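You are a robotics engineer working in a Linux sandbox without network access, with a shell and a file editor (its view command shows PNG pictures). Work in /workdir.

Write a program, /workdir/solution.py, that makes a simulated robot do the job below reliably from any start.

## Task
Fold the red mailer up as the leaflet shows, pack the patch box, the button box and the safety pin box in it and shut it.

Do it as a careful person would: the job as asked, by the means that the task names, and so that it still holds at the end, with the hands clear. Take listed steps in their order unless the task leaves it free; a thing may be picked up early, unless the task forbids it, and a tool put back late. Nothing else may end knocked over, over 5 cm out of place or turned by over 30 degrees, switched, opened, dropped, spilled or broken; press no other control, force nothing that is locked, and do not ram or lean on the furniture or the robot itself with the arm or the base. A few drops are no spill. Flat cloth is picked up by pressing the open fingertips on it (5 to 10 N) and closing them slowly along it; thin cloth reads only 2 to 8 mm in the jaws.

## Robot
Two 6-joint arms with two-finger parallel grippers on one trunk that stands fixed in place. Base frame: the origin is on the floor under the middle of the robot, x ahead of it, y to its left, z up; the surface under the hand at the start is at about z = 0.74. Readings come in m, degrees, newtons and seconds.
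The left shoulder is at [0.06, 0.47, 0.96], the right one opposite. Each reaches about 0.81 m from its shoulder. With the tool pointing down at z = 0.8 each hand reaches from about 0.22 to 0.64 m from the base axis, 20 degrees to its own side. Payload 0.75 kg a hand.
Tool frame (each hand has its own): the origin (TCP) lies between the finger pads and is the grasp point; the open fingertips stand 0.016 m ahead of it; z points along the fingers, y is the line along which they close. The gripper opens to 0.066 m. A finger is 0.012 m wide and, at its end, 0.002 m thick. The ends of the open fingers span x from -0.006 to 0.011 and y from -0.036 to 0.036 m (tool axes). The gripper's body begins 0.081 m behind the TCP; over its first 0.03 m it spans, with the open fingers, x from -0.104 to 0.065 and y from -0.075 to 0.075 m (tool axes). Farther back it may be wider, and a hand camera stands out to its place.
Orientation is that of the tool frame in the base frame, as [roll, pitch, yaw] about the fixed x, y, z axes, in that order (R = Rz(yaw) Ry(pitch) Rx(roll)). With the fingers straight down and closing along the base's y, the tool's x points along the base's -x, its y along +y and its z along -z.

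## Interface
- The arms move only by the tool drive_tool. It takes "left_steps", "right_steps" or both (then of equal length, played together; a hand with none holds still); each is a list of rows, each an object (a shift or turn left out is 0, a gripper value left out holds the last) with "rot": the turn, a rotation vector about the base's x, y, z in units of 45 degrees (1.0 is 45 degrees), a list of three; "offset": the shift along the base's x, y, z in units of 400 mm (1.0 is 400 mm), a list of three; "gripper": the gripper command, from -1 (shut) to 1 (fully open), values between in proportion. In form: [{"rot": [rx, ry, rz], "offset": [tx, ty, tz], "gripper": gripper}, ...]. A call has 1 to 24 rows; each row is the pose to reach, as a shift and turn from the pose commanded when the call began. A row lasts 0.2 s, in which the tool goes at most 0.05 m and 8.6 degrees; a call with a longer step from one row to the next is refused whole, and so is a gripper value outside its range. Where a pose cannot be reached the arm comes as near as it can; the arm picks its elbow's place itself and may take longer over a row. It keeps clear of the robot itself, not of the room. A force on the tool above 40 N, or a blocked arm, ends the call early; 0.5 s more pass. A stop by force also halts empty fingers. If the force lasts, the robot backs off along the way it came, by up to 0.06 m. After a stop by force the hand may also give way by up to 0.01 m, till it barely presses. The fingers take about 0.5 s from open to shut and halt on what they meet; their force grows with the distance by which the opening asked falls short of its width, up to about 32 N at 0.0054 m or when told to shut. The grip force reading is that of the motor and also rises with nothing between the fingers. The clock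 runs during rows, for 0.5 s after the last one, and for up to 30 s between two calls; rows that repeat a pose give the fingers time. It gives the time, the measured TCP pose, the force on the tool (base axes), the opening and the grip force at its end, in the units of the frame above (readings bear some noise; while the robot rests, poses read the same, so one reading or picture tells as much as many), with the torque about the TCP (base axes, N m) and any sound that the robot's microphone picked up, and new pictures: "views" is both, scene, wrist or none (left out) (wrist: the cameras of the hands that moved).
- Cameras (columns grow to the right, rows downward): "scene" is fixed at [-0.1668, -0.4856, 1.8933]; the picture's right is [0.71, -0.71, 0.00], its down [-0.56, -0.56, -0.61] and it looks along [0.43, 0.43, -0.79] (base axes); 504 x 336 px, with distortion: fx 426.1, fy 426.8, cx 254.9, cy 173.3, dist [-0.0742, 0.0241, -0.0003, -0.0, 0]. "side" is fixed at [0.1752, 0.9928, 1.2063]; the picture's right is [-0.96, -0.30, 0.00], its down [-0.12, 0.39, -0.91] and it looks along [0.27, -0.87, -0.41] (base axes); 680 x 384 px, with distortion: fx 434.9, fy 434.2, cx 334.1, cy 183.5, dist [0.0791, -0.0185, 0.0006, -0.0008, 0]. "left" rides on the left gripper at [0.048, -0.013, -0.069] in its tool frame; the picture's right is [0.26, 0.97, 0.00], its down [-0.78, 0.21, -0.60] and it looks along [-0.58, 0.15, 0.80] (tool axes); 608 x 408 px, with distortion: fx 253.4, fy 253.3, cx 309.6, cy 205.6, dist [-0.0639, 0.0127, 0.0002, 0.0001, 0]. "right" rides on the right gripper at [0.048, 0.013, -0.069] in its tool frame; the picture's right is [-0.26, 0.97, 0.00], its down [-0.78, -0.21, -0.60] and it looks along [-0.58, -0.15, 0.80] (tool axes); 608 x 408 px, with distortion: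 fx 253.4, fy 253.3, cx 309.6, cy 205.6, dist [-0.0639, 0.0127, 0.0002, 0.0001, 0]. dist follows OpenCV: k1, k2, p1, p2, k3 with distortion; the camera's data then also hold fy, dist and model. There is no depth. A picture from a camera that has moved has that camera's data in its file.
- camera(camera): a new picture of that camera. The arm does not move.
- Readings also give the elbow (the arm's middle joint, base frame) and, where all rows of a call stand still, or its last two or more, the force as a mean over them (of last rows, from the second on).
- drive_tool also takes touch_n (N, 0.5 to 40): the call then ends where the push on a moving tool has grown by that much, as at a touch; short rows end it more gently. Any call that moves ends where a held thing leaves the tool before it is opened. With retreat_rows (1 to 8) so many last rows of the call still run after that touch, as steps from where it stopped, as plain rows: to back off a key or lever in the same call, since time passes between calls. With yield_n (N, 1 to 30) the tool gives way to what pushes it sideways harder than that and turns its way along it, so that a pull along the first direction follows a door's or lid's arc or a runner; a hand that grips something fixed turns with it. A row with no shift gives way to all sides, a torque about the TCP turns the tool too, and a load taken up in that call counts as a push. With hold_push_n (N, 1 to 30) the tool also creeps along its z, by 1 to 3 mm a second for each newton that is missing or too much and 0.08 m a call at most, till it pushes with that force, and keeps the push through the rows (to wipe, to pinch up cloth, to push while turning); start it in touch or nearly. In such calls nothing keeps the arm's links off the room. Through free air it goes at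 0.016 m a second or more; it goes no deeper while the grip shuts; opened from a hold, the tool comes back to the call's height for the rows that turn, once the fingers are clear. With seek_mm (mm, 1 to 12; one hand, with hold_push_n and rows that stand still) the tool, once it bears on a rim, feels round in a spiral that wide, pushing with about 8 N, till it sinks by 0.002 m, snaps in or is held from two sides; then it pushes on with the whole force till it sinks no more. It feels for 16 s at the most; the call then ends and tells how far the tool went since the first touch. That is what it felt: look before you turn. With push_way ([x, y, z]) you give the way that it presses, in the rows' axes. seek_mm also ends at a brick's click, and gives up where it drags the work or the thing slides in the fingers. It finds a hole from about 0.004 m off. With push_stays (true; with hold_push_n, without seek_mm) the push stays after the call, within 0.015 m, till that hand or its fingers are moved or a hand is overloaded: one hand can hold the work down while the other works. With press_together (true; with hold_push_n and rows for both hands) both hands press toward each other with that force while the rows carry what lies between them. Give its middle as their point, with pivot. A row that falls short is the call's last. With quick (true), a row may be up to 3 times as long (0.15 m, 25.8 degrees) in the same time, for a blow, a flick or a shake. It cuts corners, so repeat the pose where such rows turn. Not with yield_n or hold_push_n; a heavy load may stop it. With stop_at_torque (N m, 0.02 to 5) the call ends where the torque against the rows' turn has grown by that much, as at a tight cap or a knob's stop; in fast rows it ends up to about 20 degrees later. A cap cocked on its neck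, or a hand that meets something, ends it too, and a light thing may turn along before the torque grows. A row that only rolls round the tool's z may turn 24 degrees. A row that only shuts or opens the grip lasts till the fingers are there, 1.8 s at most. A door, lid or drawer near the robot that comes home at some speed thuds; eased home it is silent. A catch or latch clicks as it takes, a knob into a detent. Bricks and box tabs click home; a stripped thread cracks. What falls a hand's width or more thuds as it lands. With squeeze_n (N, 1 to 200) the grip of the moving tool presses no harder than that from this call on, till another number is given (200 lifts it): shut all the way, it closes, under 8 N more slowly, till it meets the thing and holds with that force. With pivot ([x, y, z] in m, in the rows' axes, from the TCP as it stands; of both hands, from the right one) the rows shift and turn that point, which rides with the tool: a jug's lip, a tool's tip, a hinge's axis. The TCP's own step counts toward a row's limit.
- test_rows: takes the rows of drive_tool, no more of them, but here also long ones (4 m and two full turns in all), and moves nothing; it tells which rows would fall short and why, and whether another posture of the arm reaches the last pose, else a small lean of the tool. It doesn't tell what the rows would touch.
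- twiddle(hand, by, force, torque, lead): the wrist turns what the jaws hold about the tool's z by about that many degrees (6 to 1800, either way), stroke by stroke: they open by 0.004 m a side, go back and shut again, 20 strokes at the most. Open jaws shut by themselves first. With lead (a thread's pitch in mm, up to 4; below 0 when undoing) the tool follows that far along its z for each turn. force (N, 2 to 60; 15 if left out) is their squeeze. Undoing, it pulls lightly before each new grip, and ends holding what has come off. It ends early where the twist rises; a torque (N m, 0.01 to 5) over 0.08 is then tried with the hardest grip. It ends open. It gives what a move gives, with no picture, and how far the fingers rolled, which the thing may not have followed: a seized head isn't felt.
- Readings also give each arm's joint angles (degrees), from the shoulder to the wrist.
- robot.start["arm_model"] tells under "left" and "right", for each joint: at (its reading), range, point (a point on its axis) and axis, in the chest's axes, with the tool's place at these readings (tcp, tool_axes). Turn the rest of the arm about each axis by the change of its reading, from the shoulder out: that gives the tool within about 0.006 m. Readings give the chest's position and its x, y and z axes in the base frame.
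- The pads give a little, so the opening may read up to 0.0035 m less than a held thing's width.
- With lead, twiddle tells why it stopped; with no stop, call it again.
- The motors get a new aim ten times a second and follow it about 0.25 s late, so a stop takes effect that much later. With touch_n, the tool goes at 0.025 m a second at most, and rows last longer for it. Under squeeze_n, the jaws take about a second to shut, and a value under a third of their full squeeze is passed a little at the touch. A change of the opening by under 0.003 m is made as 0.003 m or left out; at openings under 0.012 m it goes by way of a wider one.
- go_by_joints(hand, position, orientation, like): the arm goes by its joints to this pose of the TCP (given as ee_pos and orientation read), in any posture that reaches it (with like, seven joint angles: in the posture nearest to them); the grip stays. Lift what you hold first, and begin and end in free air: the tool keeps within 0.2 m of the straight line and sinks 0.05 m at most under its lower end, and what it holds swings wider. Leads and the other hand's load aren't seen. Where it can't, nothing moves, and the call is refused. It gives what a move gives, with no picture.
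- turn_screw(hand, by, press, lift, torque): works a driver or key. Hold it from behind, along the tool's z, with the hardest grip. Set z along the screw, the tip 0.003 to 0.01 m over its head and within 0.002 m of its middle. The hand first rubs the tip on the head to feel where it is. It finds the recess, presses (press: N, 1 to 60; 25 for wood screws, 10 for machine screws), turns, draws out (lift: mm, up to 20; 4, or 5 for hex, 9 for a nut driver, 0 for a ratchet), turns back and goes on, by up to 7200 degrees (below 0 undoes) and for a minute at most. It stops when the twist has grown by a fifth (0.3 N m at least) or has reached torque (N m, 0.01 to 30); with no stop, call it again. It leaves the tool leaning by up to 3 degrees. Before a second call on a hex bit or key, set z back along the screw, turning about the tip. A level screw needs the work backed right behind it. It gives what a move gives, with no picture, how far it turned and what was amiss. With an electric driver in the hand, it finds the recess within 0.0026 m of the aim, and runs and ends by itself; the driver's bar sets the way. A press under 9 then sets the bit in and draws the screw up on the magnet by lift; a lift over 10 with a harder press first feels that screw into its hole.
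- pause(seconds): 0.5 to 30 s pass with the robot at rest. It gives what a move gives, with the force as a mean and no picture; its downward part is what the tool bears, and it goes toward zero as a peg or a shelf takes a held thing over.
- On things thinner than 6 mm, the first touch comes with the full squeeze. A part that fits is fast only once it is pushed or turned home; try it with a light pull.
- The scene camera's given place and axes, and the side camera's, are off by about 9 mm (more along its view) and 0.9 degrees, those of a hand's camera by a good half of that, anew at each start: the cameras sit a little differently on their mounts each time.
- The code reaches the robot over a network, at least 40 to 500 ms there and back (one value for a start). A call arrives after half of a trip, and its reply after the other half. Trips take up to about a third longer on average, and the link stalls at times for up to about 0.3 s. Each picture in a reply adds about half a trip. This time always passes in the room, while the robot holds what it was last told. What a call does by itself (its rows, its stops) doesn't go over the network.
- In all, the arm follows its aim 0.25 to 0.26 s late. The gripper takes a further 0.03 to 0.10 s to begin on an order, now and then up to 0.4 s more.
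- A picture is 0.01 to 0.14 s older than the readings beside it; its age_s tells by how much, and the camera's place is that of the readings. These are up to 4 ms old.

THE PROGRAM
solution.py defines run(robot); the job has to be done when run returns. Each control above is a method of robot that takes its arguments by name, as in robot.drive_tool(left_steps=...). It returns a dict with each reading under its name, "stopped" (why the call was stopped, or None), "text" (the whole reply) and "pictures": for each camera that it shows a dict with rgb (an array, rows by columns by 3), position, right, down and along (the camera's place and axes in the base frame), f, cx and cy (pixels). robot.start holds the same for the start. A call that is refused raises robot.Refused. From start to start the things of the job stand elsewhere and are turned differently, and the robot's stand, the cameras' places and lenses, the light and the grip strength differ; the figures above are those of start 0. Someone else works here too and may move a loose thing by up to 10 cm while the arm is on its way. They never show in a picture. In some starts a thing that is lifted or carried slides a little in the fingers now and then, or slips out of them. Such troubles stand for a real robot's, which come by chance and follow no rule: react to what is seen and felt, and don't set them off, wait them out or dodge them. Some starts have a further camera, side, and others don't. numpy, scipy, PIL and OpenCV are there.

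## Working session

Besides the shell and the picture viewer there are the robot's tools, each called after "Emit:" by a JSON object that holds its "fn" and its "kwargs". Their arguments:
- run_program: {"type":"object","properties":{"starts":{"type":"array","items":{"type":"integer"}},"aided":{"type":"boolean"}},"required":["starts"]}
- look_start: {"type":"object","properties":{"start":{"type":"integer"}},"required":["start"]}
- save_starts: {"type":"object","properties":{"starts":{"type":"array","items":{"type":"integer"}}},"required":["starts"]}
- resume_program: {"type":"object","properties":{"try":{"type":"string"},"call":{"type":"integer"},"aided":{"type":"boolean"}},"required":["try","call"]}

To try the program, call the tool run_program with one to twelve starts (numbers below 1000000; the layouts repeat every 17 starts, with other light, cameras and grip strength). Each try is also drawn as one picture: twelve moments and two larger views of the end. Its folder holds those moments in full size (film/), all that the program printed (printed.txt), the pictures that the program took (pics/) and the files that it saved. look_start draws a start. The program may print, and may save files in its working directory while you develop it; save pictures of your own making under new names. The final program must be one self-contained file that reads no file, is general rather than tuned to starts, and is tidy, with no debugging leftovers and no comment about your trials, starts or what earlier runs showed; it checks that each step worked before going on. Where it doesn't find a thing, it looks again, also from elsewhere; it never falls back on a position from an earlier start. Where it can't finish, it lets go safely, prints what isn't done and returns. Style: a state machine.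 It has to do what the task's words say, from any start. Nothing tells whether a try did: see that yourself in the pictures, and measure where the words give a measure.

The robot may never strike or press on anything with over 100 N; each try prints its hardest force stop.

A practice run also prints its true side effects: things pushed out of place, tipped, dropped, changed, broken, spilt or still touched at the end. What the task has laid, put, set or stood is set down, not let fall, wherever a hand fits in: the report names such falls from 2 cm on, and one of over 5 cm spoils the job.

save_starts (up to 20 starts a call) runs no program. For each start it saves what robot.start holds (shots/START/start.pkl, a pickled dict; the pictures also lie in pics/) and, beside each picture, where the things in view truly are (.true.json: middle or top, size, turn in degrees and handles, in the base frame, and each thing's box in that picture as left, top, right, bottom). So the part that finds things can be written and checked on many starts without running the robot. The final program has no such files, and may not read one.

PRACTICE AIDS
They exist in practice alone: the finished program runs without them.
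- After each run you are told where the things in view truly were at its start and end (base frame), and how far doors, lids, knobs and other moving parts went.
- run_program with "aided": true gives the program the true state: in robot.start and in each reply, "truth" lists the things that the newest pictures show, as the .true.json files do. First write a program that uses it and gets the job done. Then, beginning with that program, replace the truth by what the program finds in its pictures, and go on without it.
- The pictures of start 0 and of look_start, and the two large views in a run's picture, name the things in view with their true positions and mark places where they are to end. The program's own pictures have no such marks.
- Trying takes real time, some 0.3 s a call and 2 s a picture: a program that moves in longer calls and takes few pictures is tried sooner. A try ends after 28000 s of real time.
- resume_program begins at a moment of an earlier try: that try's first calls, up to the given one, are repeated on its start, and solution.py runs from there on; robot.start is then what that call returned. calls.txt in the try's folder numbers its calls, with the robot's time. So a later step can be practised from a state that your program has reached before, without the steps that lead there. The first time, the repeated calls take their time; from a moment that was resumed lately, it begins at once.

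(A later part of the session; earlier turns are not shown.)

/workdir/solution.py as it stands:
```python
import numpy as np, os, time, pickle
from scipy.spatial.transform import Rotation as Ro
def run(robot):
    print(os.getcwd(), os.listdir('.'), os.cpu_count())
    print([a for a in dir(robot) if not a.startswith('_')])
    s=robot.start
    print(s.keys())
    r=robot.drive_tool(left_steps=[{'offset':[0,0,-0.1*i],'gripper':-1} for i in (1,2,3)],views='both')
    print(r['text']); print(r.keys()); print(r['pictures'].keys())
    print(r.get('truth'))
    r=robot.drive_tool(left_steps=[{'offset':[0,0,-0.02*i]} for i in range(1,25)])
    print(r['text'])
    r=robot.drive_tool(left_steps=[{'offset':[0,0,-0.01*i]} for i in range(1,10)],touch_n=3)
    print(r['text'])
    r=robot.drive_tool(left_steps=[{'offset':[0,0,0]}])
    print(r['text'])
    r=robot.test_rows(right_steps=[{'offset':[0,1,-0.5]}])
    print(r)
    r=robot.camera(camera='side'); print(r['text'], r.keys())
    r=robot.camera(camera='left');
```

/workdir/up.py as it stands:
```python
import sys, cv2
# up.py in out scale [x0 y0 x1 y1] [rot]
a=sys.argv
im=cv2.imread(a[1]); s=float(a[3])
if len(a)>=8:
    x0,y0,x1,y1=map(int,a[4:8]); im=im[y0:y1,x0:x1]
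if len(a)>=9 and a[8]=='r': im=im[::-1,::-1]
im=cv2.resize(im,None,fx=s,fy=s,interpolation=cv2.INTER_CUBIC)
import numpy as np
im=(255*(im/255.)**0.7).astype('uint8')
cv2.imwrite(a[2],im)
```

```bash
cd /workdir; ls -R runs | head -50; cut -c1-400 runs/002_start0/printed.txt | grep -v -e '^right_' -e chest; cat runs/002_start0/calls.txt | cut -c1-200
```

```text
runs:
002_start0

runs/002_start0:
calls.txt
film
film.png
pics
printed.txt
solution.py

runs/002_start0/film:
00_0s.png
01_0s.png
02_1s.png
03_1s.png
04_1s.png
05_1s.png
06_7s.png
07_7s.png
08_7s.png
09_7s.png
10_11s.png
11_11s.png

runs/002_start0/pics:
000_left.json
000_left.png
000_right.json
000_right.png
000_scene.json
000_scene.png
000_side.json
000_side.png
001_left.json
001_left.png
001_scene.json
001_scene.png
007_side.json
007_side.png
008_left.json
008_left.png
/workdir/runs/002_start0 ['.link', 'solution.py', 'printed.txt', 'pics'] 2
['Refused', 'start']
time_s: 1.3
left_ee_pos: [0.331, 0.2541, 0.9658]
left_orientation: [-179.7, 0.1, 179.9]
left_contact_force: [-0.7, -0.3, 2.3]
left_wrist_torque: [0.1, 0.09, -0.02]
left_width: 0.0
left_grip_force: 25.1
left_joint angles: [38.4, 0.3, 0.0, 108.0, 0.2, 71.5, 38.2]
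left_elbow: [0.1077, 0.4321, 1.2601]
left joints allow a turn about the tool's z of: [210.0, -130.0]
dict_keys(['scene', 'left'])
[{'name': 'red mailer', 'centre': [0.361, 0.286, 0.741], 'size': [0.196, 0.118, 0.003], 'yaw': -74.0, 'tilt': 0, 'foot_top_z': [0.74, 0.743]}, {'name': 'patch box', 'centre': [0.398, -0.048, 0.748], 'size': [0.095, 0.052, 0.016], 'yaw': -84.0, 'tilt': 0, 'foot_top_z': [0.74, 0.756]}, {'name': 'red mailer inside', 'top': [0.365, 0.287, 0.743], 'size': [0.152, 0.091], 'yaw': -74.0}, {'name': 'button
time_s: 7.0
left_ee_pos: [0.333, 0.2533, 0.7718]
left_orientation: [-179.7, 0.1, 180.0]
left_contact_force: [-0.1, -1.2, 1.4]
left_wrist_torque: [0.06, 0.06, -0.02]
left_width: 0.0
left_grip_force: 24.9
left_joint angles: [38.3, 22.7, 0.0, 121.2, 0.4, 35.9, 37.9]
left_elbow: [0.1941, 0.3641, 1.2143]
left joints allow a turn about the tool's z of: [210.0, -130.0]
time_s: 8.8
left_ee_pos: [0.332, 0.2543, 0.7596]
left_orientation: [-179.9, -0.2, -180.0]
left_contact_force: [-0.7, -0.1, 0.5]
left_wrist_torque: [-0.03, -0.09, -0.03]
left_width: 0.0
left_grip_force: 25.1
left_joint angles: [38.3, 24.7, 0.0, 121.2, 0.5, 34.2, 37.8]
left_elbow: [0.2009, 0.3592, 1.2079]
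left joints allow a turn about the tool's z of: [210.0, -130.0]
stopped in row 5 (left hand): the force on the tool changed by as much as was asked; the commanded pose now lies on the row's line, as far along as the tool got
time_s: 9.8
left_ee_pos: [0.3318, 0.2544, 0.7596]
left_orientation: [-179.9, -0.3, -180.0]
left_contact_force: [1.0, -0.2, 0.1]
left_mean force: [0.31, -0.5, -0.05]
left_wrist_torque: [0.06, 0.01, -0.03]
left_width: 0.0
left_grip_force: 24.6
left_joint angles: [38.3, 24.7, 0.0, 121.2, 0.5, 34.3, 37.8]
left_elbow: [0.2009, 0.3592, 1.2079]
left joints allow a turn about the tool's z of: [210.0, -130.0]
{'stopped': None, 'text': 'right hand would fall short: row 1 (row 1: the arm is stretched; short by 0.396 m and 0.0 degrees; no clear posture reaches the last pose from here)', 'right hand would fall short': 'row 1 (row 1: the arm is stretched; short by 0.396 m and 0.0 degrees; no clear posture reaches the last pose from here)', 'truth': [{'name': 'red mailer', 'centre': [0.361, 0.286, 0.742], 's
taken dict_keys(['stopped', 'text', 'taken', 'truth', 'pictures'])
1 1.3 s drive_tool
2 7.0 s drive_tool
3 8.8 s drive_tool
4 9.8 s drive_tool
5 10.0 s test_rows
6 10.2 s camera
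7 10.6 s camera
```

View /workdir/runs/002_start0/film.png

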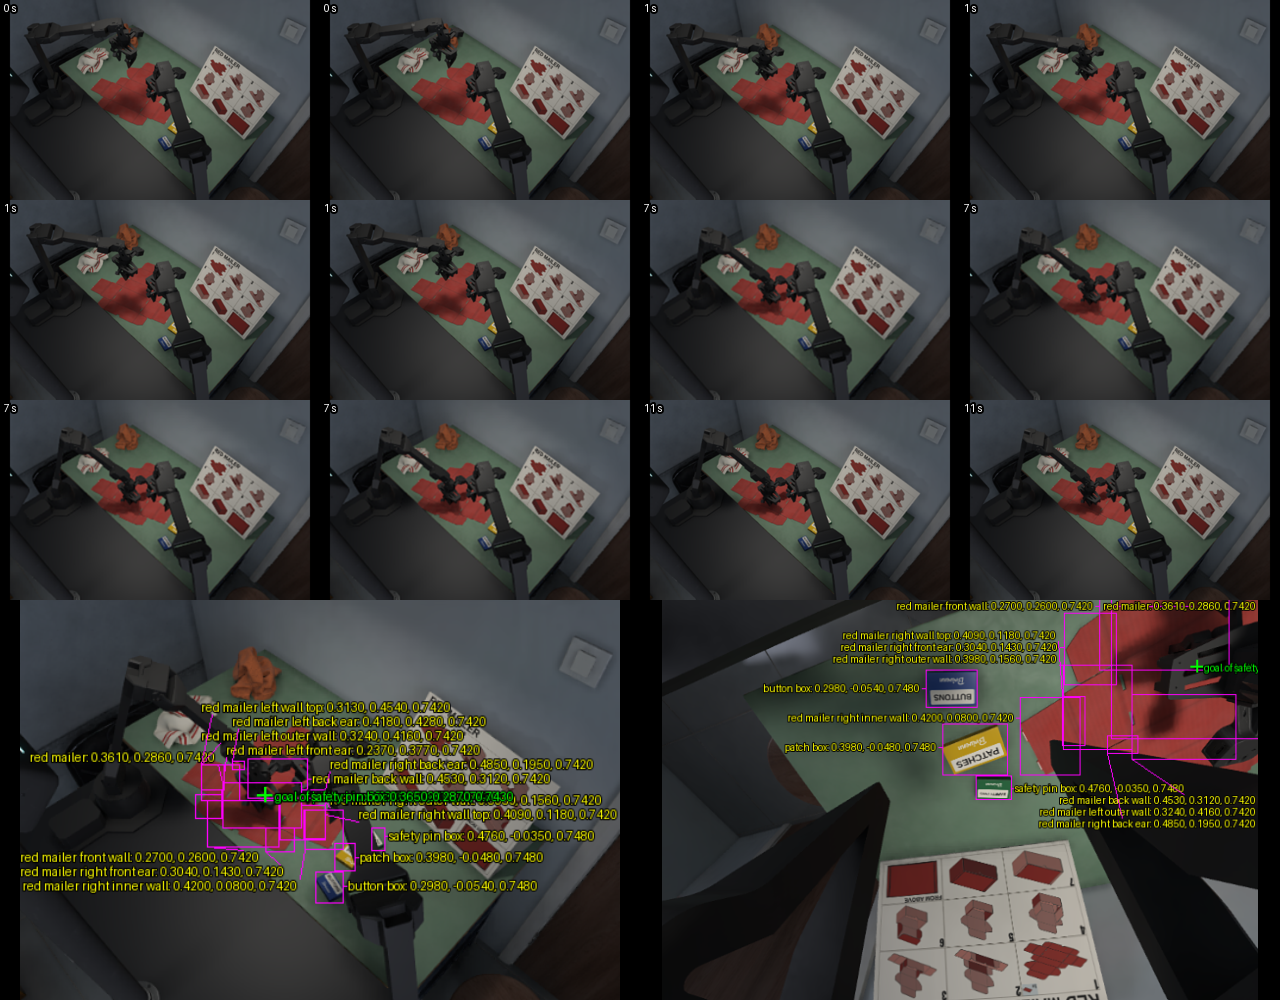

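```bash
cd /workdir; python3 up.py runs/002_start0/pics/007_side.png v/a.png 3 230 60 560 300; python3 up.py runs/002_start0/pics/008_left.png v/b.png 1.2; python3 up.py shots/9/pics/000_scene.png v/c.png 4 170 0 350 140; python3 - <<'E'
import cv2,numpy as np
a,b,c=[cv2.imread(f'v/{n}.png') for n in 'abc']
H=np.zeros((1050,1720,3),'uint8'); H[:a.shape[0],:a.shape[1]]=a; H[:b.shape[0],990:990+b.shape[1]]=b; H[490:490+c.shape[0],990:990+c.shape[1]]=c
cv2.imwrite('v/a.png',H)
E
```

```text
(no output)
```

View /workdir/v/a.png

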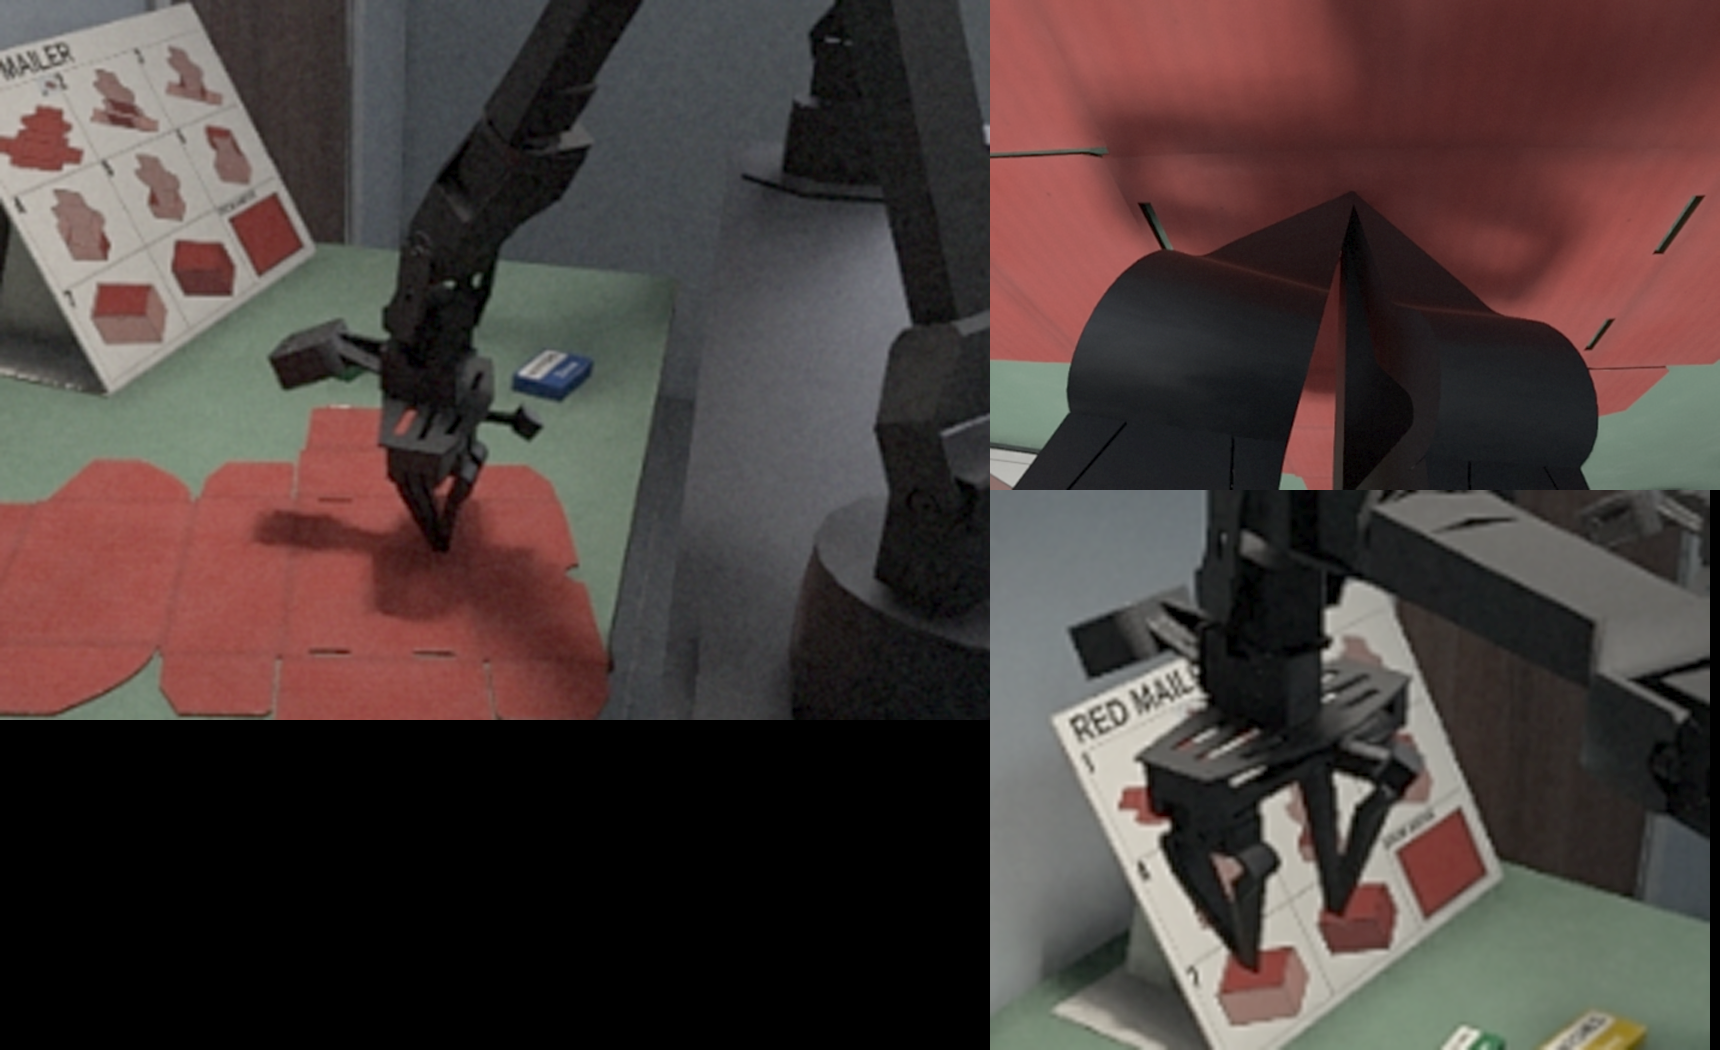

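```bash
cd /workdir
cat > dev.py <<'E'
import numpy as np, pickle, math
from scipy.spatial.transform import Rotation as Ro
np.set_printoptions(precision=4,suppress=True,linewidth=170)
A=np.array
def rot(axis,deg):
    a=A(axis,float); return Ro.from_rotvec(a/np.linalg.norm(a)*math.radians(deg)).as_matrix()
def rz(d): return rot([0,0,1],d)
def unit(v): v=A(v,float); return v/np.linalg.norm(v)
def rv(R): return Ro.from_matrix(R).as_rotvec()
def tool(z,y):
    z=unit(z); y=A(y,float); y=unit(y-z*(y@z)); return np.column_stack([np.cross(y,z),y,z])
DOWN=tool([0,0,-1],[0,1,0])
def lean(az,tilt,roll=0):
    "tool pointing down, leaned by tilt toward azimuth az; roll about own z"
    return rz(az)@rot([0,1,0],-tilt)@DOWN@rz(roll)
TIP=A([0.0025,0,0.016])
SH={'left':A([.06,.47,.96]),'right':A([.06,-.47,.96])}
def ik(side,p,R,flip=False):
    w=p-R[:,2]*0.1997-SH[side]; az=math.atan2(w[1],w[0]); r=math.hypot(w[0],w[1]); d=math.hypot(r,w[2])
    a,b=0.30585,0.3
    if d>a+b: return None
    q2=math.atan2(r,w[2])-math.acos((a*a+d*d-b*b)/(2*a*d)); e=math.pi-math.acos((a*a+b*b-d*d)/(2*a*b))
    F=rz(math.degrees(az))@rot([0,1,0],math.degrees(q2+e))
    M=F.T@R@rz(180)
    q6=math.degrees(math.acos(np.clip(M[2,2],-1,1))); q5=math.degrees(math.atan2(M[1,2],M[0,2])); q7=math.degrees(math.atan2(M[2,1],-M[2,0]))
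    q7=(q7+360)%360-180
    if flip: q6=-q6; q5=(q5+360)%360-180; q7=(q7+360)%360-180
    s=-1 if side=='left' else 1
    return A([s*math.degrees(az),math.degrees(q2)-11.23,s*q5*0+0,math.degrees(e)+11.23,s*q5,q6,s*q7])
class Bot:
    def __init__(s,robot):
        s.r=robot; s.log=[]; s.cmd={}; s.take(robot.start,'start',{})
        for h in SH: s.cmd[h]=(s.p[h].copy(),s.R[h].copy())
        s.g={h:1.0 if s.w[h]>0.06 else (-1.0 if s.w[h]<0.008 else s.w[h]/0.033-1) for h in SH}
    def take(s,r,name,kw):
        if 'left_ee_pos' in r:
            s.p={h:A(r[h+'_ee_pos']) for h in SH}; s.R={h:Ro.from_euler('xyz',r[h+'_orientation'],degrees=True).as_matrix() for h in SH}
            s.q={h:A(r[h+'_joint angles']) for h in SH}; s.f={h:A(r[h+'_contact_force']) for h in SH}; s.w={h:r[h+'_width'] for h in SH}
        s.last=r
        if r.get('truth'): s.T={t['name'].replace('red mailer ',''):t for t in r['truth']}
        s.log.append(dict(name=name,kw=kw,cmd=dict(s.cmd),r={k:v for k,v in r.items() if k!='pictures'}))
        if 'sound' in r.get('text','') or 'heard' in r.get('text',''): print('   SOUND',[l for l in r['text'].split('\n') if 'sound' in l or 'heard' in l])
        return r
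    def save(s): pickle.dump(s.log,open('log.pkl','wb'))
    def cam(s,c):
        r=s.take(s.r.camera(camera=c),'camera',{'camera':c}); return r['pictures'][c]
    def tip(s,h): return s.p[h]+s.R[h]@TIP
    def path(s,speed=0.04,turn=8.0,**kw):
        """left=/right= lists of (pos,R,grip) TCP waypoints; equal length"""
        hs=[h for h in SH if kw.get(h) is not None]; way={h:kw.pop(h) for h in hs}; kw.pop('left',0); kw.pop('right',0)
        rows={h:[] for h in hs}; cur={h:(*s.cmd[h],s.g[h]) for h in hs}
        for i in range(len(way[hs[0]])):
            n=1; nx={}
            for h in hs:
                p,R,g=way[h][i]; p=cur[h][0] if p is None else A(p,float); R=cur[h][1] if R is None else R; g=cur[h][2] if g is None else g; nx[h]=(p,R,g)
                n=max(n,math.ceil(np.linalg.norm(p-cur[h][0])/speed-1e-6),math.ceil(np.degrees(np.linalg.norm(rv(R@cur[h][1].T)))/turn-1e-6))
            for h in hs:
                (p0,R0,g0),(p,R,g)=cur[h],nx[h]; v=rv(R@R0.T)
                for k in range(1,n+1): rows[h].append((p0+(p-p0)*k/n,Ro.from_rotvec(v*k/n).as_matrix()@R0,g0+(g-g0)*k/n))
                cur[h]=nx[h]
        N=len(rows[hs[0]]); views=kw.pop('views',None); i=0
        while i<N:
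            j=min(N,i+24)
            for h in hs:
                for k in range(i,j):
                    if k>i and np.linalg.norm(rv(rows[h][k][1]@s.cmd[h][1].T))>2.9: j=k; break
            a={h+'_steps':[dict(offset=[float(x) for x in (p-s.cmd[h][0])/0.4],rot=[float(x) for x in rv(R@s.cmd[h][1].T)/(np.pi/4)],gripper=float(np.clip(g,-1,1))) for p,R,g in rows[h][i:j]] for h in hs}
            if views and j==N: a['views']=views
            r=s.r.drive_tool(**a,**kw); old=dict(s.cmd)
            for h in hs: s.cmd[h]=rows[h][j-1][:2]; s.g[h]=rows[h][j-1][2]
            s.take(r,'drive',kw)
            if r['stopped']:
                print('   stopped:',r['stopped'][:200])
                for h in hs:
                    pts=[old[h]]+[x[:2] for x in rows[h][i:j]]; best=None
                    for (p0,R0),(p1,R1) in zip(pts,pts[1:]):
                        d=p1-p0; t=np.clip((s.p[h]-p0)@d/(d@d+1e-12),0,1); e=np.linalg.norm(p0+t*d-s.p[h])
                        if best is None or e<best[0]: best=(e,p0+t*d,Ro.from_rotvec(rv(R1@R0.T)*t).as_matrix()@R0)
                    s.cmd[h]=best[1:]
                return r
            extra=[l for l in r['text'].split('\n') if 'short' in l or 'could not' in l]
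            if extra: print('   note:',extra)
            i=j
        return r
    def go(s,h,tip=None,R=None,g=None,**kw):
        R=s.cmd[h][1] if R is None else R
        p=None if tip is None else A(tip)-R@TIP
        return s.path(**{h:[(p,R,g)]},**kw)
    def tips(s,h,pts,**kw):
        return s.path(**{h:[(A(t)-R@TIP,R,g) for t,R,g in pts]},**kw)
    def shift(s,h,d,g=None,**kw): return s.path(**{h:[(s.cmd[h][0]+A(d),None,g)]},**kw)
    def show(s,h,tag=''):
        print(tag,h[0],'tip',s.tip(h),'err',np.round((s.p[h]-s.cmd[h][0])*1000,1),np.round(np.degrees(rv(s.R[h]@s.cmd[h][1].T)),1),'f',s.f[h],'w',s.w[h])
    def angles(s,tag=''):
        m=s.T.get('red mailer',{})
        print(tag,m.get('centre'),m.get('yaw'),m.get('tilt'),{''.join(w[0] for w in k.split()):v['now'] for k,v in s.T.items() if abs(v.get('now',0))>0.5})
    def frame(s):
        m=s.T['red mailer']; return A([*m['centre'][:2],0.74]),rz(m['yaw']+90)
E
python3 - <<'E'
from dev import *
import pickle
d=pickle.load(open('shots/0/start.pkl','rb'))
for h in SH:
    print(ik(h,A(d[h+'_ee_pos']),Ro.from_euler('xyz',d[h+'_orientation'],degrees=True).as_matrix()),d[h+'_joint angles'])
print(lean(0,30))
E
```

```text
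[38.3799 -1.583   0.     88.4169  0.091  93.604  38.2846] [38.4, -1.5, 0.0, 88.3, 0.1, 93.7, 38.3]
[ 62.5139  31.6544   0.      43.1627  -0.0166 106.0772  62.4067] [62.5, 31.7, 0.0, 43.0, 0.0, 106.2, 62.4]
[[-0.866  0.     0.5  ]
 [ 0.     1.     0.   ]
 [-0.5    0.    -0.866]]
```

```bash
cd /workdir; cat > mk.sh <<'E'
#!/bin/bash
# usage: mk.sh < body ; wraps an experiment body
{ echo "import sys; sys.path.insert(0,'/workdir')
from dev import *
def run(robot):
    b=Bot(robot)
    try: body(b)
    finally: b.save()"; cat; } > /workdir/solution.py
E
chmod +x mk.sh
cat > sheet.py <<'E'
import sys,glob,cv2,numpy as np
# sheet.py run cam cols scale [x0 y0 x1 y1] [first last]
a=sys.argv; d=sorted(glob.glob(f'/workdir/runs/{int(a[1]):03d}_*'))[0]
fs=sorted(sum([glob.glob(f'{d}/pics/*_{c}.png') for c in a[2].split(',')],[]),key=lambda f:int(f.split('/')[-1].split('_')[0])); cols=int(a[3]); sc=float(a[4])
rest=list(map(int,a[5:])); crop=None
if len(rest)>=4: crop=rest[:4]; rest=rest[4:]
if rest: fs=[f for f in fs if rest[0]<=int(f.split('/')[-1].split('_')[0])<=rest[1]]
else: fs=[f for f in fs if not f.split('/')[-1].startswith('000')]
ims=[]
for f in fs:
    im=cv2.imread(f)
    if crop: im=im[crop[1]:crop[3],crop[0]:crop[2]]
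    im=cv2.resize(im,None,fx=sc,fy=sc,interpolation=cv2.INTER_CUBIC if sc>1 else cv2.INTER_AREA); im=(255*(im/255.)**0.65).astype('uint8')
    cv2.putText(im,f.split('/')[-1][:-4],(4,16),0,0.55,(0,255,255),1); ims.append(im)
H=max(i.shape[0] for i in ims); W=max(i.shape[1] for i in ims)
ims=[np.pad(i,((0,H-i.shape[0]),(0,W-i.shape[1]),(0,0))) for i in ims]
while len(ims)%cols: ims.append(np.zeros_like(ims[0]))
cv2.imwrite('/workdir/v/a.png',np.vstack([np.hstack(ims[i:i+cols]) for i in range(0,len(ims),cols)])); print(len(fs))
E
./mk.sh <<'E'
def body(b):
    c,M=b.frame(); W=lambda x,y,z: c+M@A([x,y,z])/1000
    b.go('left',W(-85,-10,30),M@DOWN,-1); b.show('left')
    b.go('left',W(-85,-10,-15),touch_n=3); b.show('left')
    b.shift('left',[0,0,-.006]); b.show('left')
    R=M@lean(90,45,-90); print(R, ik('right',W(-90,-165,40),R))
    low=R@A([0,0.034*np.sign(-R[2,1]),0])
    b.go('right',W(-90,-175,120)-low,R,1); b.go('right',W(-90,-170,25)-low,R,1); b.show('right'); b.cam('right')
    b.go('right',W(-90,-170,-20)-low,R,touch_n=3); b.show('right'); b.cam('right')
    for i in range(7):
        b.shift('right',M@A([0,.004,0])); b.show('right'); print('  low',M.T@(b.tip('right')+low-c)*1000)
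    b.cam('right'); b.cam('side'); b.angles()
    for i in range(8):
        b.shift('right',M@A([0,.0005*i,.004])); b.show('right'); print('  low',M.T@(b.tip('right')+low-c)*1000); b.cam('right'); b.angles()
E
```

```text
(no output)
```

Emit:
{"fn": "run_program", "kwargs": {"starts": [0], "aided": true}}

```text
start 0: the program ran to its end; ended at 32 s after 33 calls; force stops 0; side effects: kit box front is still touched; picture: runs/003_start0/film.png
truly, at the start (base frame, m): red mailer middle [0.361, 0.286, 0.741], turned -74.0 degrees; patch box middle [0.398, -0.048, 0.748], turned -84.0 degrees; red mailer inside top [0.365, 0.287, 0.743], turned -74.0 degrees; button box middle [0.298, -0.054, 0.748], turned -105.0 degrees; safety pin box middle [0.476, -0.035, 0.748], turned -108.0 degrees; red mailer front wall middle [0.27, 0.26, 0.741], turned to 0.0 degrees (shut 90.0, open 0.0); red mailer right front ear middle [0.304, 0.143, 0.741], turned to -0.0 degrees (shut 90.0, open 0.0); red mailer right outer wall middle [0.398, 0.156, 0.741], turned to -0.0 degrees (shut 90.0, open 0.0); red mailer back wall middle [0.453, 0.312, 0.741], turned to -0.0 degrees (shut 90.0, open 0.0); red mailer right inner wall middle [0.42, 0.08, 0.741], turned to 0.0 degrees (shut 90.0, open 0.0); red mailer right wall top middle [0.409, 0.118, 0.741], turned to 0.0 degrees (shut 90.0, open 0.0); red mailer left front ear middle [0.237, 0.377, 0.741], turned to -0.0 degrees (shut 90.0, open 0.0); red mailer right back ear middle [0.485, 0.195, 0.741], turned to 0.0 degrees (shut 90.0, open 0.0); red mailer left outer wall middle [0.324, 0.416, 0.741], turned to -0.0 degrees (shut 90.0, open 0.0); red mailer left back ear middle [0.418, 0.428, 0.741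], turned to 0.0 degrees (shut 90.0, open 0.0); red mailer left wall top middle [0.313, 0.454, 0.741], turned to 0.0 degrees (shut 90.0, open 0.0)
truly, at the end (base frame, m): red mailer middle [0.362, 0.285, 0.742], turned -74.0 degrees; patch box middle [0.398, -0.048, 0.748], turned -84.0 degrees; red mailer inside top [0.366, 0.286, 0.743], turned -74.0 degrees; button box middle [0.298, -0.054, 0.748], turned -105.0 degrees; safety pin box middle [0.476, -0.035, 0.748], turned -108.0 degrees; red mailer front wall middle [0.27, 0.259, 0.741], turned to -0.0 degrees (shut 90.0, open 0.0); red mailer right front ear middle [0.305, 0.142, 0.742], turned to 0.0 degrees (shut 90.0, open 0.0); red mailer right outer wall middle [0.399, 0.155, 0.742], turned to 0.0 degrees (shut 90.0, open 0.0); red mailer right wall top middle [0.41, 0.117, 0.742], turned to -0.0 degrees (shut 90.0, open 0.0); red mailer left front ear middle [0.238, 0.376, 0.742], turned to 0.0 degrees (shut 90.0, open 0.0); red mailer right inner wall middle [0.421, 0.079, 0.742], turned to -0.0 degrees (shut 90.0, open 0.0); red mailer left outer wall middle [0.325, 0.415, 0.742], turned to 0.0 degrees (shut 90.0, open 0.0); red mailer back wall middle [0.454, 0.311, 0.742], turned to -0.0 degrees (shut 90.0, open 0.0); red mailer left wall top middle [0.314, 0.453, 0.742], turned to -0.0 degrees (shut 90.0, open 0.0); red mailer right back ear middle [0.486, 0.194, 0.742], turned to 0.0 degrees (shut 90.0, open 0.0); red mailer left back ear middle [0.419, 0.428, 0.742], turned to 0.0 degrees (shut 90.0, open 0.0)
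truly, parts that move: red mailer front wall turns from 90 (shut) to 0 (open) degrees: 0 at the start, 0 to 0 on the way, -0 at the end; red mailer right front ear turns from 90 (shut) to 0 (open) degrees: -0 at the start, -0 to -0 on the way, 0 at the end; red mailer right outer wall turns from 90 (shut) to 0 (open) degrees: -0 at the start, -0 to -0 on the way, 0 at the end; red mailer back wall turns from 90 (shut) to 0 (open) degrees: -0 at the start, -0 to -0 on the way, -0 at the end; red mailer right inner wall turns from 90 (shut) to 0 (open) degrees: 0 at the start, 0 to 0 on the way, -0 at the end; red mailer right wall top turns from 90 (shut) to 0 (open) degrees: 0 at the start, 0 to 0 on the way, -0 at the end; red mailer left front ear turns from 90 (shut) to 0 (open) degrees: -0 at the start, -0 to -0 on the way, 0 at the end; red mailer right back ear turns from 90 (shut) to 0 (open) degrees: 0 at the start, 0 to 0 on the way, 0 at the end
0.6  26.1] f [1.3 1.5 1.3] w 0.066
 r tip [0.3083 0.0919 0.777 ] err [ -3.4 -28.   33.3] [  0.1 -10.6  26.1] f [1.3 1.2 1.5] w 0.066
 r tip [0.305  0.0931 0.772 ] err [ -5.5 -30.6  28.3] [ -0.1 -10.1  26.1] f [-3.8 -4.4  1.2] w 0.066
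  low [-106.9607 -194.0401    7.9208]
 r tip [0.304  0.0971 0.7725] err [ -5.4 -30.4  28.8] [ -0.1 -10.1  26.1] f [-3.3 -6.1  0.8] w 0.066
  low [-106.8194 -189.9194    8.4208]
 r tip [0.3033 0.1008 0.7718] err [ -5.  -30.6  28.1] [ -0.1 -10.1  26.1] f [-4.1 -4.9  1.6] w 0.066
  low [-106.4724 -186.1698    7.7208]
 r tip [0.301  0.105  0.7719] err [ -6.2 -30.2  28.2] [ -0.1 -10.1  26.1] f [-3.9 -4.9  1.7] w 0.066
  low [-107.5257 -181.4985    7.8208]
 r tip [0.3004 0.109  0.7721] err [ -5.8 -30.   28.4] [ -0.1 -10.1  26. ] f [-4.4 -5.3  1.6] w 0.066
  low [-107.0766 -177.4593    8.0208]
 r tip [0.2988 0.1127 0.7717] err [ -6.2 -30.2  28. ] [ -0.1 -10.1  26.1] f [-5.  -5.9  1.6] w 0.066
  low [-107.518  -173.4904    7.6208]
 r tip [0.2981 0.1161 0.7707] err [ -5.8 -30.6  27. ] [ -0.1 -10.1  26.1] f [-3.6 -6.3  0.9] w 0.066
  low [-107.2537 -170.0291    6.6208]
 [0.362, 0.285, 0.742] -74.0 0 {}
 r tip [0.2973 0.1157 0.7706] err [ -6.6 -30.9  23. ] [-0.4 -9.9 26.1] f [-4.1 -4.7  0.9] w 0.066
  low [-108.1367 -170.1605    6.5629]
 [0.362, 0.285, 0.742] -74.0 0 {}
 r tip [0.2967 0.1154 0.7714] err [ -7.1 -31.7  19.8] [-0.7 -9.6 26.1] f [-3.4 -4.6  0.2] w 0.066
  low [-108.8581 -170.3384    7.3157]
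 [0.362, 0.285, 0.742] -74.0 0 {}
 r tip [0.2968 0.1157 0.7726] err [ -6.7 -32.3  17.1] [-0.9 -9.4 26. ] f [-1.7 -4.   0.8] w 0.066
  low [-108.6881 -170.0076    8.5939]
 [0.362, 0.285, 0.742] -74.0 0 {}
 r tip [0.2953 0.1159 0.7734] err [ -7.7 -33.5  13.9] [-1.1 -9.2 26. ] f [-2.2 -3.3 -0.1] w 0.066
  low [-110.0228 -169.4754    9.3548]
 [0.362, 0.285, 0.742] -74.0 0 {}
 r tip [0.294  0.1176 0.7757] err [ -8.4 -33.6  12.2] [-1.3 -9.  26. ] f [-1.8 -3.1 -0.1] w 0.066
  low [-110.802  -167.4235   11.6231]
 [0.362, 0.285, 0.742] -74.0 0 {}
 r tip [0.2936 0.1198 0.7795] err [ -8.1 -33.8  12. ] [-1.3 -9.  26. ] f [-3.  -3.3 -1.2] w 0.066
  low [-110.5801 -165.1985   15.4231]
 [0.362, 0.285, 0.742] -74.0 0 {}
 r tip [0.2927 0.1235 0.7851] err [ -8.2 -33.1  13.6] [-1.2 -9.2 26. ] f [-2.4 -3.   0.5] w 0.066
  low [-110.4156 -161.4714   21.0372]
 [0.362, 0.285, 0.742] -74.0 0 {}
 r tip [0.2927 0.1284 0.7929] err [ -7.4 -31.6  17.4] [-0.9 -9.4 26. ] f [-2.5 -4.7 -0.3] w 0.066
  low [-109.1287 -156.6695   28.8939]
 [0.362, 0.285, 0.742] -74.0 0 {}
```

```bash
cd /workdir; head -22 runs/003*/printed.txt; python3 sheet.py 3 right,side 3 0.8 0 22; python3 - <<'E'
import pickle
L=pickle.load(open('/workdir/runs/003_start0/log.pkl','rb'))
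for i in (4,5,7): print(L[i]['r']['text'])
E
```

```text
 l tip [0.2832 0.2534 0.7762] err [1.  0.6 6.2] [-0.4 -0.4 -0. ] f [-0.2 -0.4  2.3] w 0.0
   stopped: stopped in row 2 (left hand): the force on the tool changed by as much as was asked; the commanded pose now lies on the row's line, as far along as the tool got
 l tip [0.2824 0.2534 0.7435] err [ 0.2  0.6 -0. ] [-0.5 -0.5 -0.1] f [-2.1  1.5 10.2] w 0.0
 l tip [0.2832 0.2525 0.7435] err [ 0.9 -0.2  6. ] [-0.7 -0.8 -0.1] f [-4.   5.9 22.9] w 0.0
[[ 0.9613  0.1949 -0.1949]
 [ 0.2756 -0.6797  0.6797]
 [-0.     -0.7071 -0.7071]] [ 55.6201  54.429    0.      68.9041  57.8002  40.0666 178.9476]
   note: ['right hand out of reach, approached as far as the arm can: row 18 (row 18: joint 6 at its end (1 is at the shoulder); short by 0.006 m and 4.0 degrees)']
 r tip [0.3088 0.0914 0.8223] err [ -2.9 -28.5  33.6] [  0.2 -10.6  26.1] f [1.3 1.5 1.3] w 0.066
 r tip [0.3083 0.0919 0.777 ] err [ -3.4 -28.   33.3] [  0.1 -10.6  26.1] f [1.3 1.2 1.5] w 0.066
 r tip [0.305  0.0931 0.772 ] err [ -5.5 -30.6  28.3] [ -0.1 -10.1  26.1] f [-3.8 -4.4  1.2] w 0.066
  low [-106.9607 -194.0401    7.9208]
 r tip [0.304  0.0971 0.7725] err [ -5.4 -30.4  28.8] [ -0.1 -10.1  26.1] f [-3.3 -6.1  0.8] w 0.066
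  low [-106.8194 -189.9194    8.4208]
 r tip [0.3033 0.1008 0.7718] err [ -5.  -30.6  28.1] [ -0.1 -10.1  26.1] f [-4.1 -4.9  1.6] w 0.066
  low [-106.4724 -186.1698    7.7208]
 r tip [0.301  0.105  0.7719] err [ -6.2 -30.2  28.2] [ -0.1 -10.1  26.1] f [-3.9 -4.9  1.7] w 0.066
  low [-107.5257 -181.4985    7.8208]
 r tip [0.3004 0.109  0.7721] err [ -5.8 -30.   28.4] [ -0.1 -10.1  26. ] f [-4.4 -5.3  1.6] w 0.066
  low [-107.0766 -177.4593    8.0208]
 r tip [0.2988 0.1127 0.7717] err [ -6.2 -30.2  28. ] [ -0.1 -10.1  26.1] f [-5.  -5.9  1.6] w 0.066
  low [-107.518  -173.4904    7.6208]
6
time_s: 10.2
left_ee_pos: [0.2854, 0.2534, 0.7595]
left_orientation: [-179.0, 0.6, -164.1]
left_contact_force: [-4.1, 4.8, 21.8]
left_wrist_torque: [0.14, 0.38, -0.03]
left_width: 0.0
left_grip_force: 22.1
left_joint angles: [43.9, 20.5, 0.0, 130.0, 0.0, 28.4, 59.7]
left_elbow: [0.1759, 0.3592, 1.2201]
right_ee_pos: [0.3127, 0.0769, 0.9021]
right_orientation: [-140.6, -7.0, 42.9]
right_contact_force: [4.4, 6.7, 0.1]
right_wrist_torque: [-0.07, 0.0, 0.04]
right_width: 0.066
right_grip_force: 0.1
right_joint angles: [53.6, 45.8, 0.0, 58.0, 41.1, 67.2, 174.7]
right_elbow: [0.2119, -0.264, 1.1269]
right hand out of reach, approached as far as the arm can: row 18 (row 18: joint 6 at its end (1 is at the shoulder); short by 0.006 m and 4.0 degrees)
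right joints allow a turn about the tool's z of: [0.0, -350.0]
chest position: [-0.0005, -0.0002, 0.96]
chest axes: [[1.0, 0.0, 0.0003], [0.0, 1.0, 0.0001], [-0.0003, -0.0001, 1.0]]
time_s: 11.5
left_ee_pos: [0.2854, 0.2534, 0.7595]
left_orientation: [-179.0, 0.6, -164.1]
left_contact_force: [-5.0, 4.6, 21.9]
left_wrist_torque: [0.06, 0.33, -0.04]
left_width: 0.0
left_grip_force: 22.5
left_joint angles: [43.9, 20.5, 0.0, 130.0, 0.0, 28.3, 59.7]
left_elbow: [0.1759, 0.3592, 1.2201]
right_ee_pos: [0.3125, 0.0808, 0.834]
right_orientation: [-140.0, -9.3, 42.6]
right_contact_force: [1.3, 1.5, 1.3]
right_wrist_torque: [-0.08, 0.05, 0.06]
right_width: 0.066
right_grip_force: 0.1
right_joint angles: [53.8, 50.5, 0.0, 63.0, 45.5, 58.2, 165.7]
right_elbow: [0.2189, -0.2519, 1.105]
right joints allow a turn about the tool's z of: [10.0, -340.0]
chest position: [-0.0005, -0.0002, 0.96]
chest axes: [[1.0, 0.0, 0.0003], [0.0, 1.0, 0.0001], [-0.0003, -0.0001, 1.0]]
time_s: 14.4
left_ee_pos: [0.2854, 0.2533, 0.7595]
left_orientation: [-178.9, 0.7, -164.1]
left_contact_force: [-3.4, 3.5, 21.0]
left_wrist_torque: [0.1, 0.31, -0.04]
left_width: 0.0
left_grip_force: 22.7
left_joint angles: [43.9, 20.4, 0.0, 130.1, 0.0, 28.3, 59.7]
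left_elbow: [0.1759, 0.3592, 1.2201]
right_ee_pos: [0.312, 0.0813, 0.7887]
right_orientation: [-140.0, -9.2, 42.6]
right_contact_force: [1.3, 1.2, 1.5]
right_wrist_torque: [-0.02, 0.04, 0.06]
right_width: 0.066
right_grip_force: 0.1
right_joint angles: [53.9, 55.3, 0.0, 63.1, 47.9, 54.8, 161.6]
right_elbow: [0.225, -0.2431, 1.0821]
right joints allow a turn about the tool's z of: [10.0, -330.0]
chest position: [-0.0005, -0.0002, 0.96]
chest axes: [[1.0, 0.0, 0.0003], [0.0, 1.0, 0.0001], [-0.0003, -0.0001, 1.0]]
```

View /workdir/v/a.png

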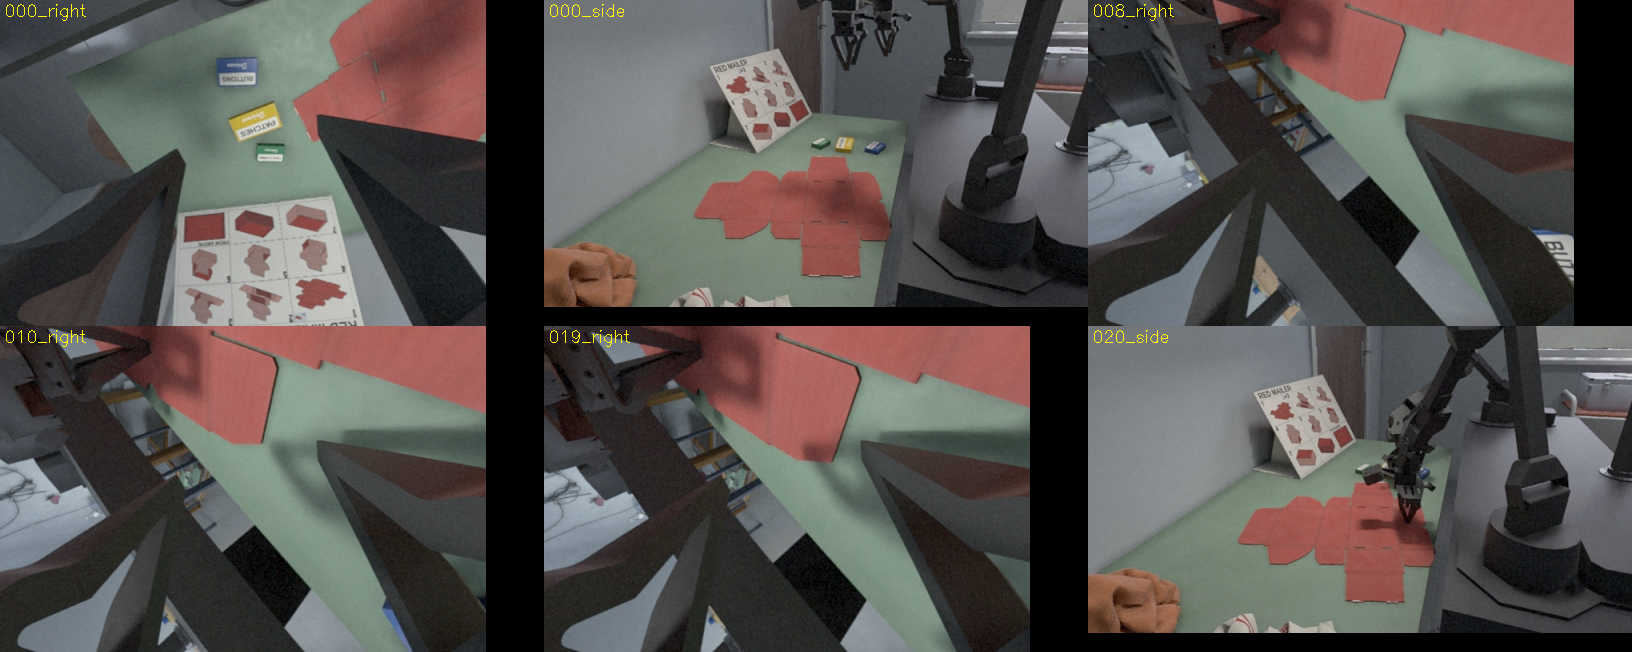

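```bash
cd /workdir; python3 - <<'E'
s=open('dev.py').read()
s=s.replace("""            if extra: print('   note:',extra)
""","""            if extra:
                print('   note:',extra)
                for h in hs: s.cmd[h]=(s.p[h].copy(),s.R[h].copy())
                return r
""")
s+='''
    def to(s,h,tip,R=None,g=None,off=(0,0,0),n=3,tol=0.0012,**kw):
        "servo the measured point (tool offset off from TIP) to tip"
        R=s.cmd[h][1] if R is None else R
        s.go(h,A(tip)-R@A(off),R,g,**kw)
        for i in range(n):
            e=A(tip)-s.tip(h)-s.R[h]@A(off)
            if np.linalg.norm(e)<tol: break
            s.shift(h,np.clip(e,-.012,.012))
'''
open('dev.py','w').write(s)
s=open('mk.sh').read()
s=s.replace("    b=Bot(robot)","    import contextlib\n    b=Bot(robot)").replace("try: body(b)","try:\n        with open('out.txt','w',buffering=1) as f, contextlib.redirect_stdout(f): body(b)")
open('mk.sh','w').write(s)
E
./mk.sh <<'E'
def body(b):
    c,M=b.frame(); W=lambda x,y,z: c+M@A([x,y,z])/1000
    b.go('left',W(-85,-10,20),M@DOWN,-1); b.show('left')
    b.go('left',W(-85,-10,-15),touch_n=3); b.show('left')
    b.shift('left',[0,0,-.002]); b.show('left')
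    R=M@lean(90,45,90); print(R, ik('right',W(-90,-165,40),R))
    off=A([0,0.034*np.sign(-R[2,1]),0]); low=R@off
    def rep(): print('  low',M.T@(b.tip('right')+b.R['right']@off-c)*1000, b.f['right'])
    b.go('right',W(-90,-175,120)-low,R,1); b.to('right',W(-90,-170,20),off=off); rep(); b.cam('right')
    b.shift('right',[0,0,-.03],touch_n=3); rep(); b.cam('right')
    for i in range(8):
        b.shift('right',M@A([0,.004,0])); rep()
    b.cam('right'); b.cam('side'); b.angles()
    for i in range(10):
        b.shift('right',M@A([0,.0005*i,.004])); rep(); b.cam('right'); b.angles()
E
```

```text
(no output)
```

Emit:
{"fn": "run_program", "kwargs": {"starts": [0], "aided": true}}

```text
start 0: the program ran to its end; ended at 36 s after 41 calls; force stops 0; side effects: none; picture: runs/004_start0/film.png
truly, at the start (base frame, m): red mailer middle [0.361, 0.286, 0.741], turned -74.0 degrees; patch box middle [0.398, -0.048, 0.748], turned -84.0 degrees; red mailer inside top [0.365, 0.287, 0.743], turned -74.0 degrees; button box middle [0.298, -0.054, 0.748], turned -105.0 degrees; safety pin box middle [0.476, -0.035, 0.748], turned -108.0 degrees; red mailer front wall middle [0.27, 0.26, 0.741], turned to 0.0 degrees (shut 90.0, open 0.0); red mailer right front ear middle [0.304, 0.143, 0.741], turned to -0.0 degrees (shut 90.0, open 0.0); red mailer right outer wall middle [0.398, 0.156, 0.741], turned to -0.0 degrees (shut 90.0, open 0.0); red mailer back wall middle [0.453, 0.312, 0.741], turned to -0.0 degrees (shut 90.0, open 0.0); red mailer right inner wall middle [0.42, 0.08, 0.741], turned to 0.0 degrees (shut 90.0, open 0.0); red mailer right wall top middle [0.409, 0.118, 0.741], turned to 0.0 degrees (shut 90.0, open 0.0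); red mailer left front ear middle [0.237, 0.377, 0.741], turned to -0.0 degrees (shut 90.0, open 0.0); red mailer right back ear middle [0.485, 0.195, 0.741], turned to 0.0 degrees (shut 90.0, open 0.0); red mailer left outer wall middle [0.324, 0.416, 0.741], turned to -0.0 degrees (shut 90.0, open 0.0); red mailer left back ear middle [0.418, 0.428, 0.741], turned to 0.0 degrees (shut 90.0, open 0.0); red mailer left wall top middle [0.313, 0.454, 0.741], turned to 0.0 degrees (shut 90.0, open 0.0)
truly, at the end (base frame, m): red mailer middle [0.361, 0.286, 0.742], turned -74.0 degrees; patch box middle [0.398, -0.048, 0.748], turned -84.0 degrees; red mailer inside top [0.365, 0.287, 0.743], turned -74.0 degrees; button box middle [0.298, -0.054, 0.748], turned -105.0 degrees; safety pin box middle [0.476, -0.035, 0.748], turned -108.0 degrees; red mailer front wall middle [0.27, 0.26, 0.741], turned to 0.0 degrees (shut 90.0, open 0.0); red mailer right front ear middle [0.304, 0.143, 0.742], turned to 0.0 degrees (shut 90.0, open 0.0); red mailer right outer wall middle [0.398, 0.156, 0.742], turned to -0.0 degrees (shut 90.0, open 0.0); red mailer right wall top middle [0.409, 0.118, 0.742], turned to -0.0 degrees (shut 90.0, open 0.0); red mailer left front ear middle [0.238, 0.377, 0.742], turned to 0.0 degrees (shut 90.0, open 0.0); red mailer right inner wall middle [0.42, 0.08, 0.742], turned to 0.0 degrees (shut 90.0, open 0.0); red mailer left outer wall middle [0.324, 0.416, 0.742], turned to 0.0 degrees (shut 90.0, open 0.0); red mailer back wall middle [0.453, 0.312, 0.742], turned to -0.0 degrees (shut 90.0, open 0.0); red mailer right back ear middle [0.485, 0.195, 0.742], turned to 0.0 degrees (shut 90.0, open 0.0); red mailer left wall top middle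 [0.313, 0.454, 0.742], turned to -0.0 degrees (shut 90.0, open 0.0); red mailer left back ear middle [0.419, 0.428, 0.742], turned to 0.0 degrees (shut 90.0, open 0.0)
truly, parts that move: red mailer front wall turns from 90 (shut) to 0 (open) degrees: 0 at the start, 0 to 0 on the way, 0 at the end; red mailer right front ear turns from 90 (shut) to 0 (open) degrees: -0 at the start, -0 to -0 on the way, 0 at the end; red mailer right outer wall turns from 90 (shut) to 0 (open) degrees: -0 at the start, -0 to -0 on the way, -0 at the end; red mailer back wall turns from 90 (shut) to 0 (open) degrees: -0 at the start, -0 to -0 on the way, -0 at the end; red mailer right inner wall turns from 90 (shut) to 0 (open) degrees: 0 at the start, 0 to 0 on the way, 0 at the end; red mailer right wall top turns from 90 (shut) to 0 (open) degrees: 0 at the start, 0 to 0 on the way, -0 at the end; red mailer left front ear turns from 90 (shut) to 0 (open) degrees: -0 at the start, -0 to -0 on the way, 0 at the end; red mailer right back ear turns from 90 (shut) to 0 (open) degrees: 0 at the start, 0 to 0 on the way, 0 at the end
```

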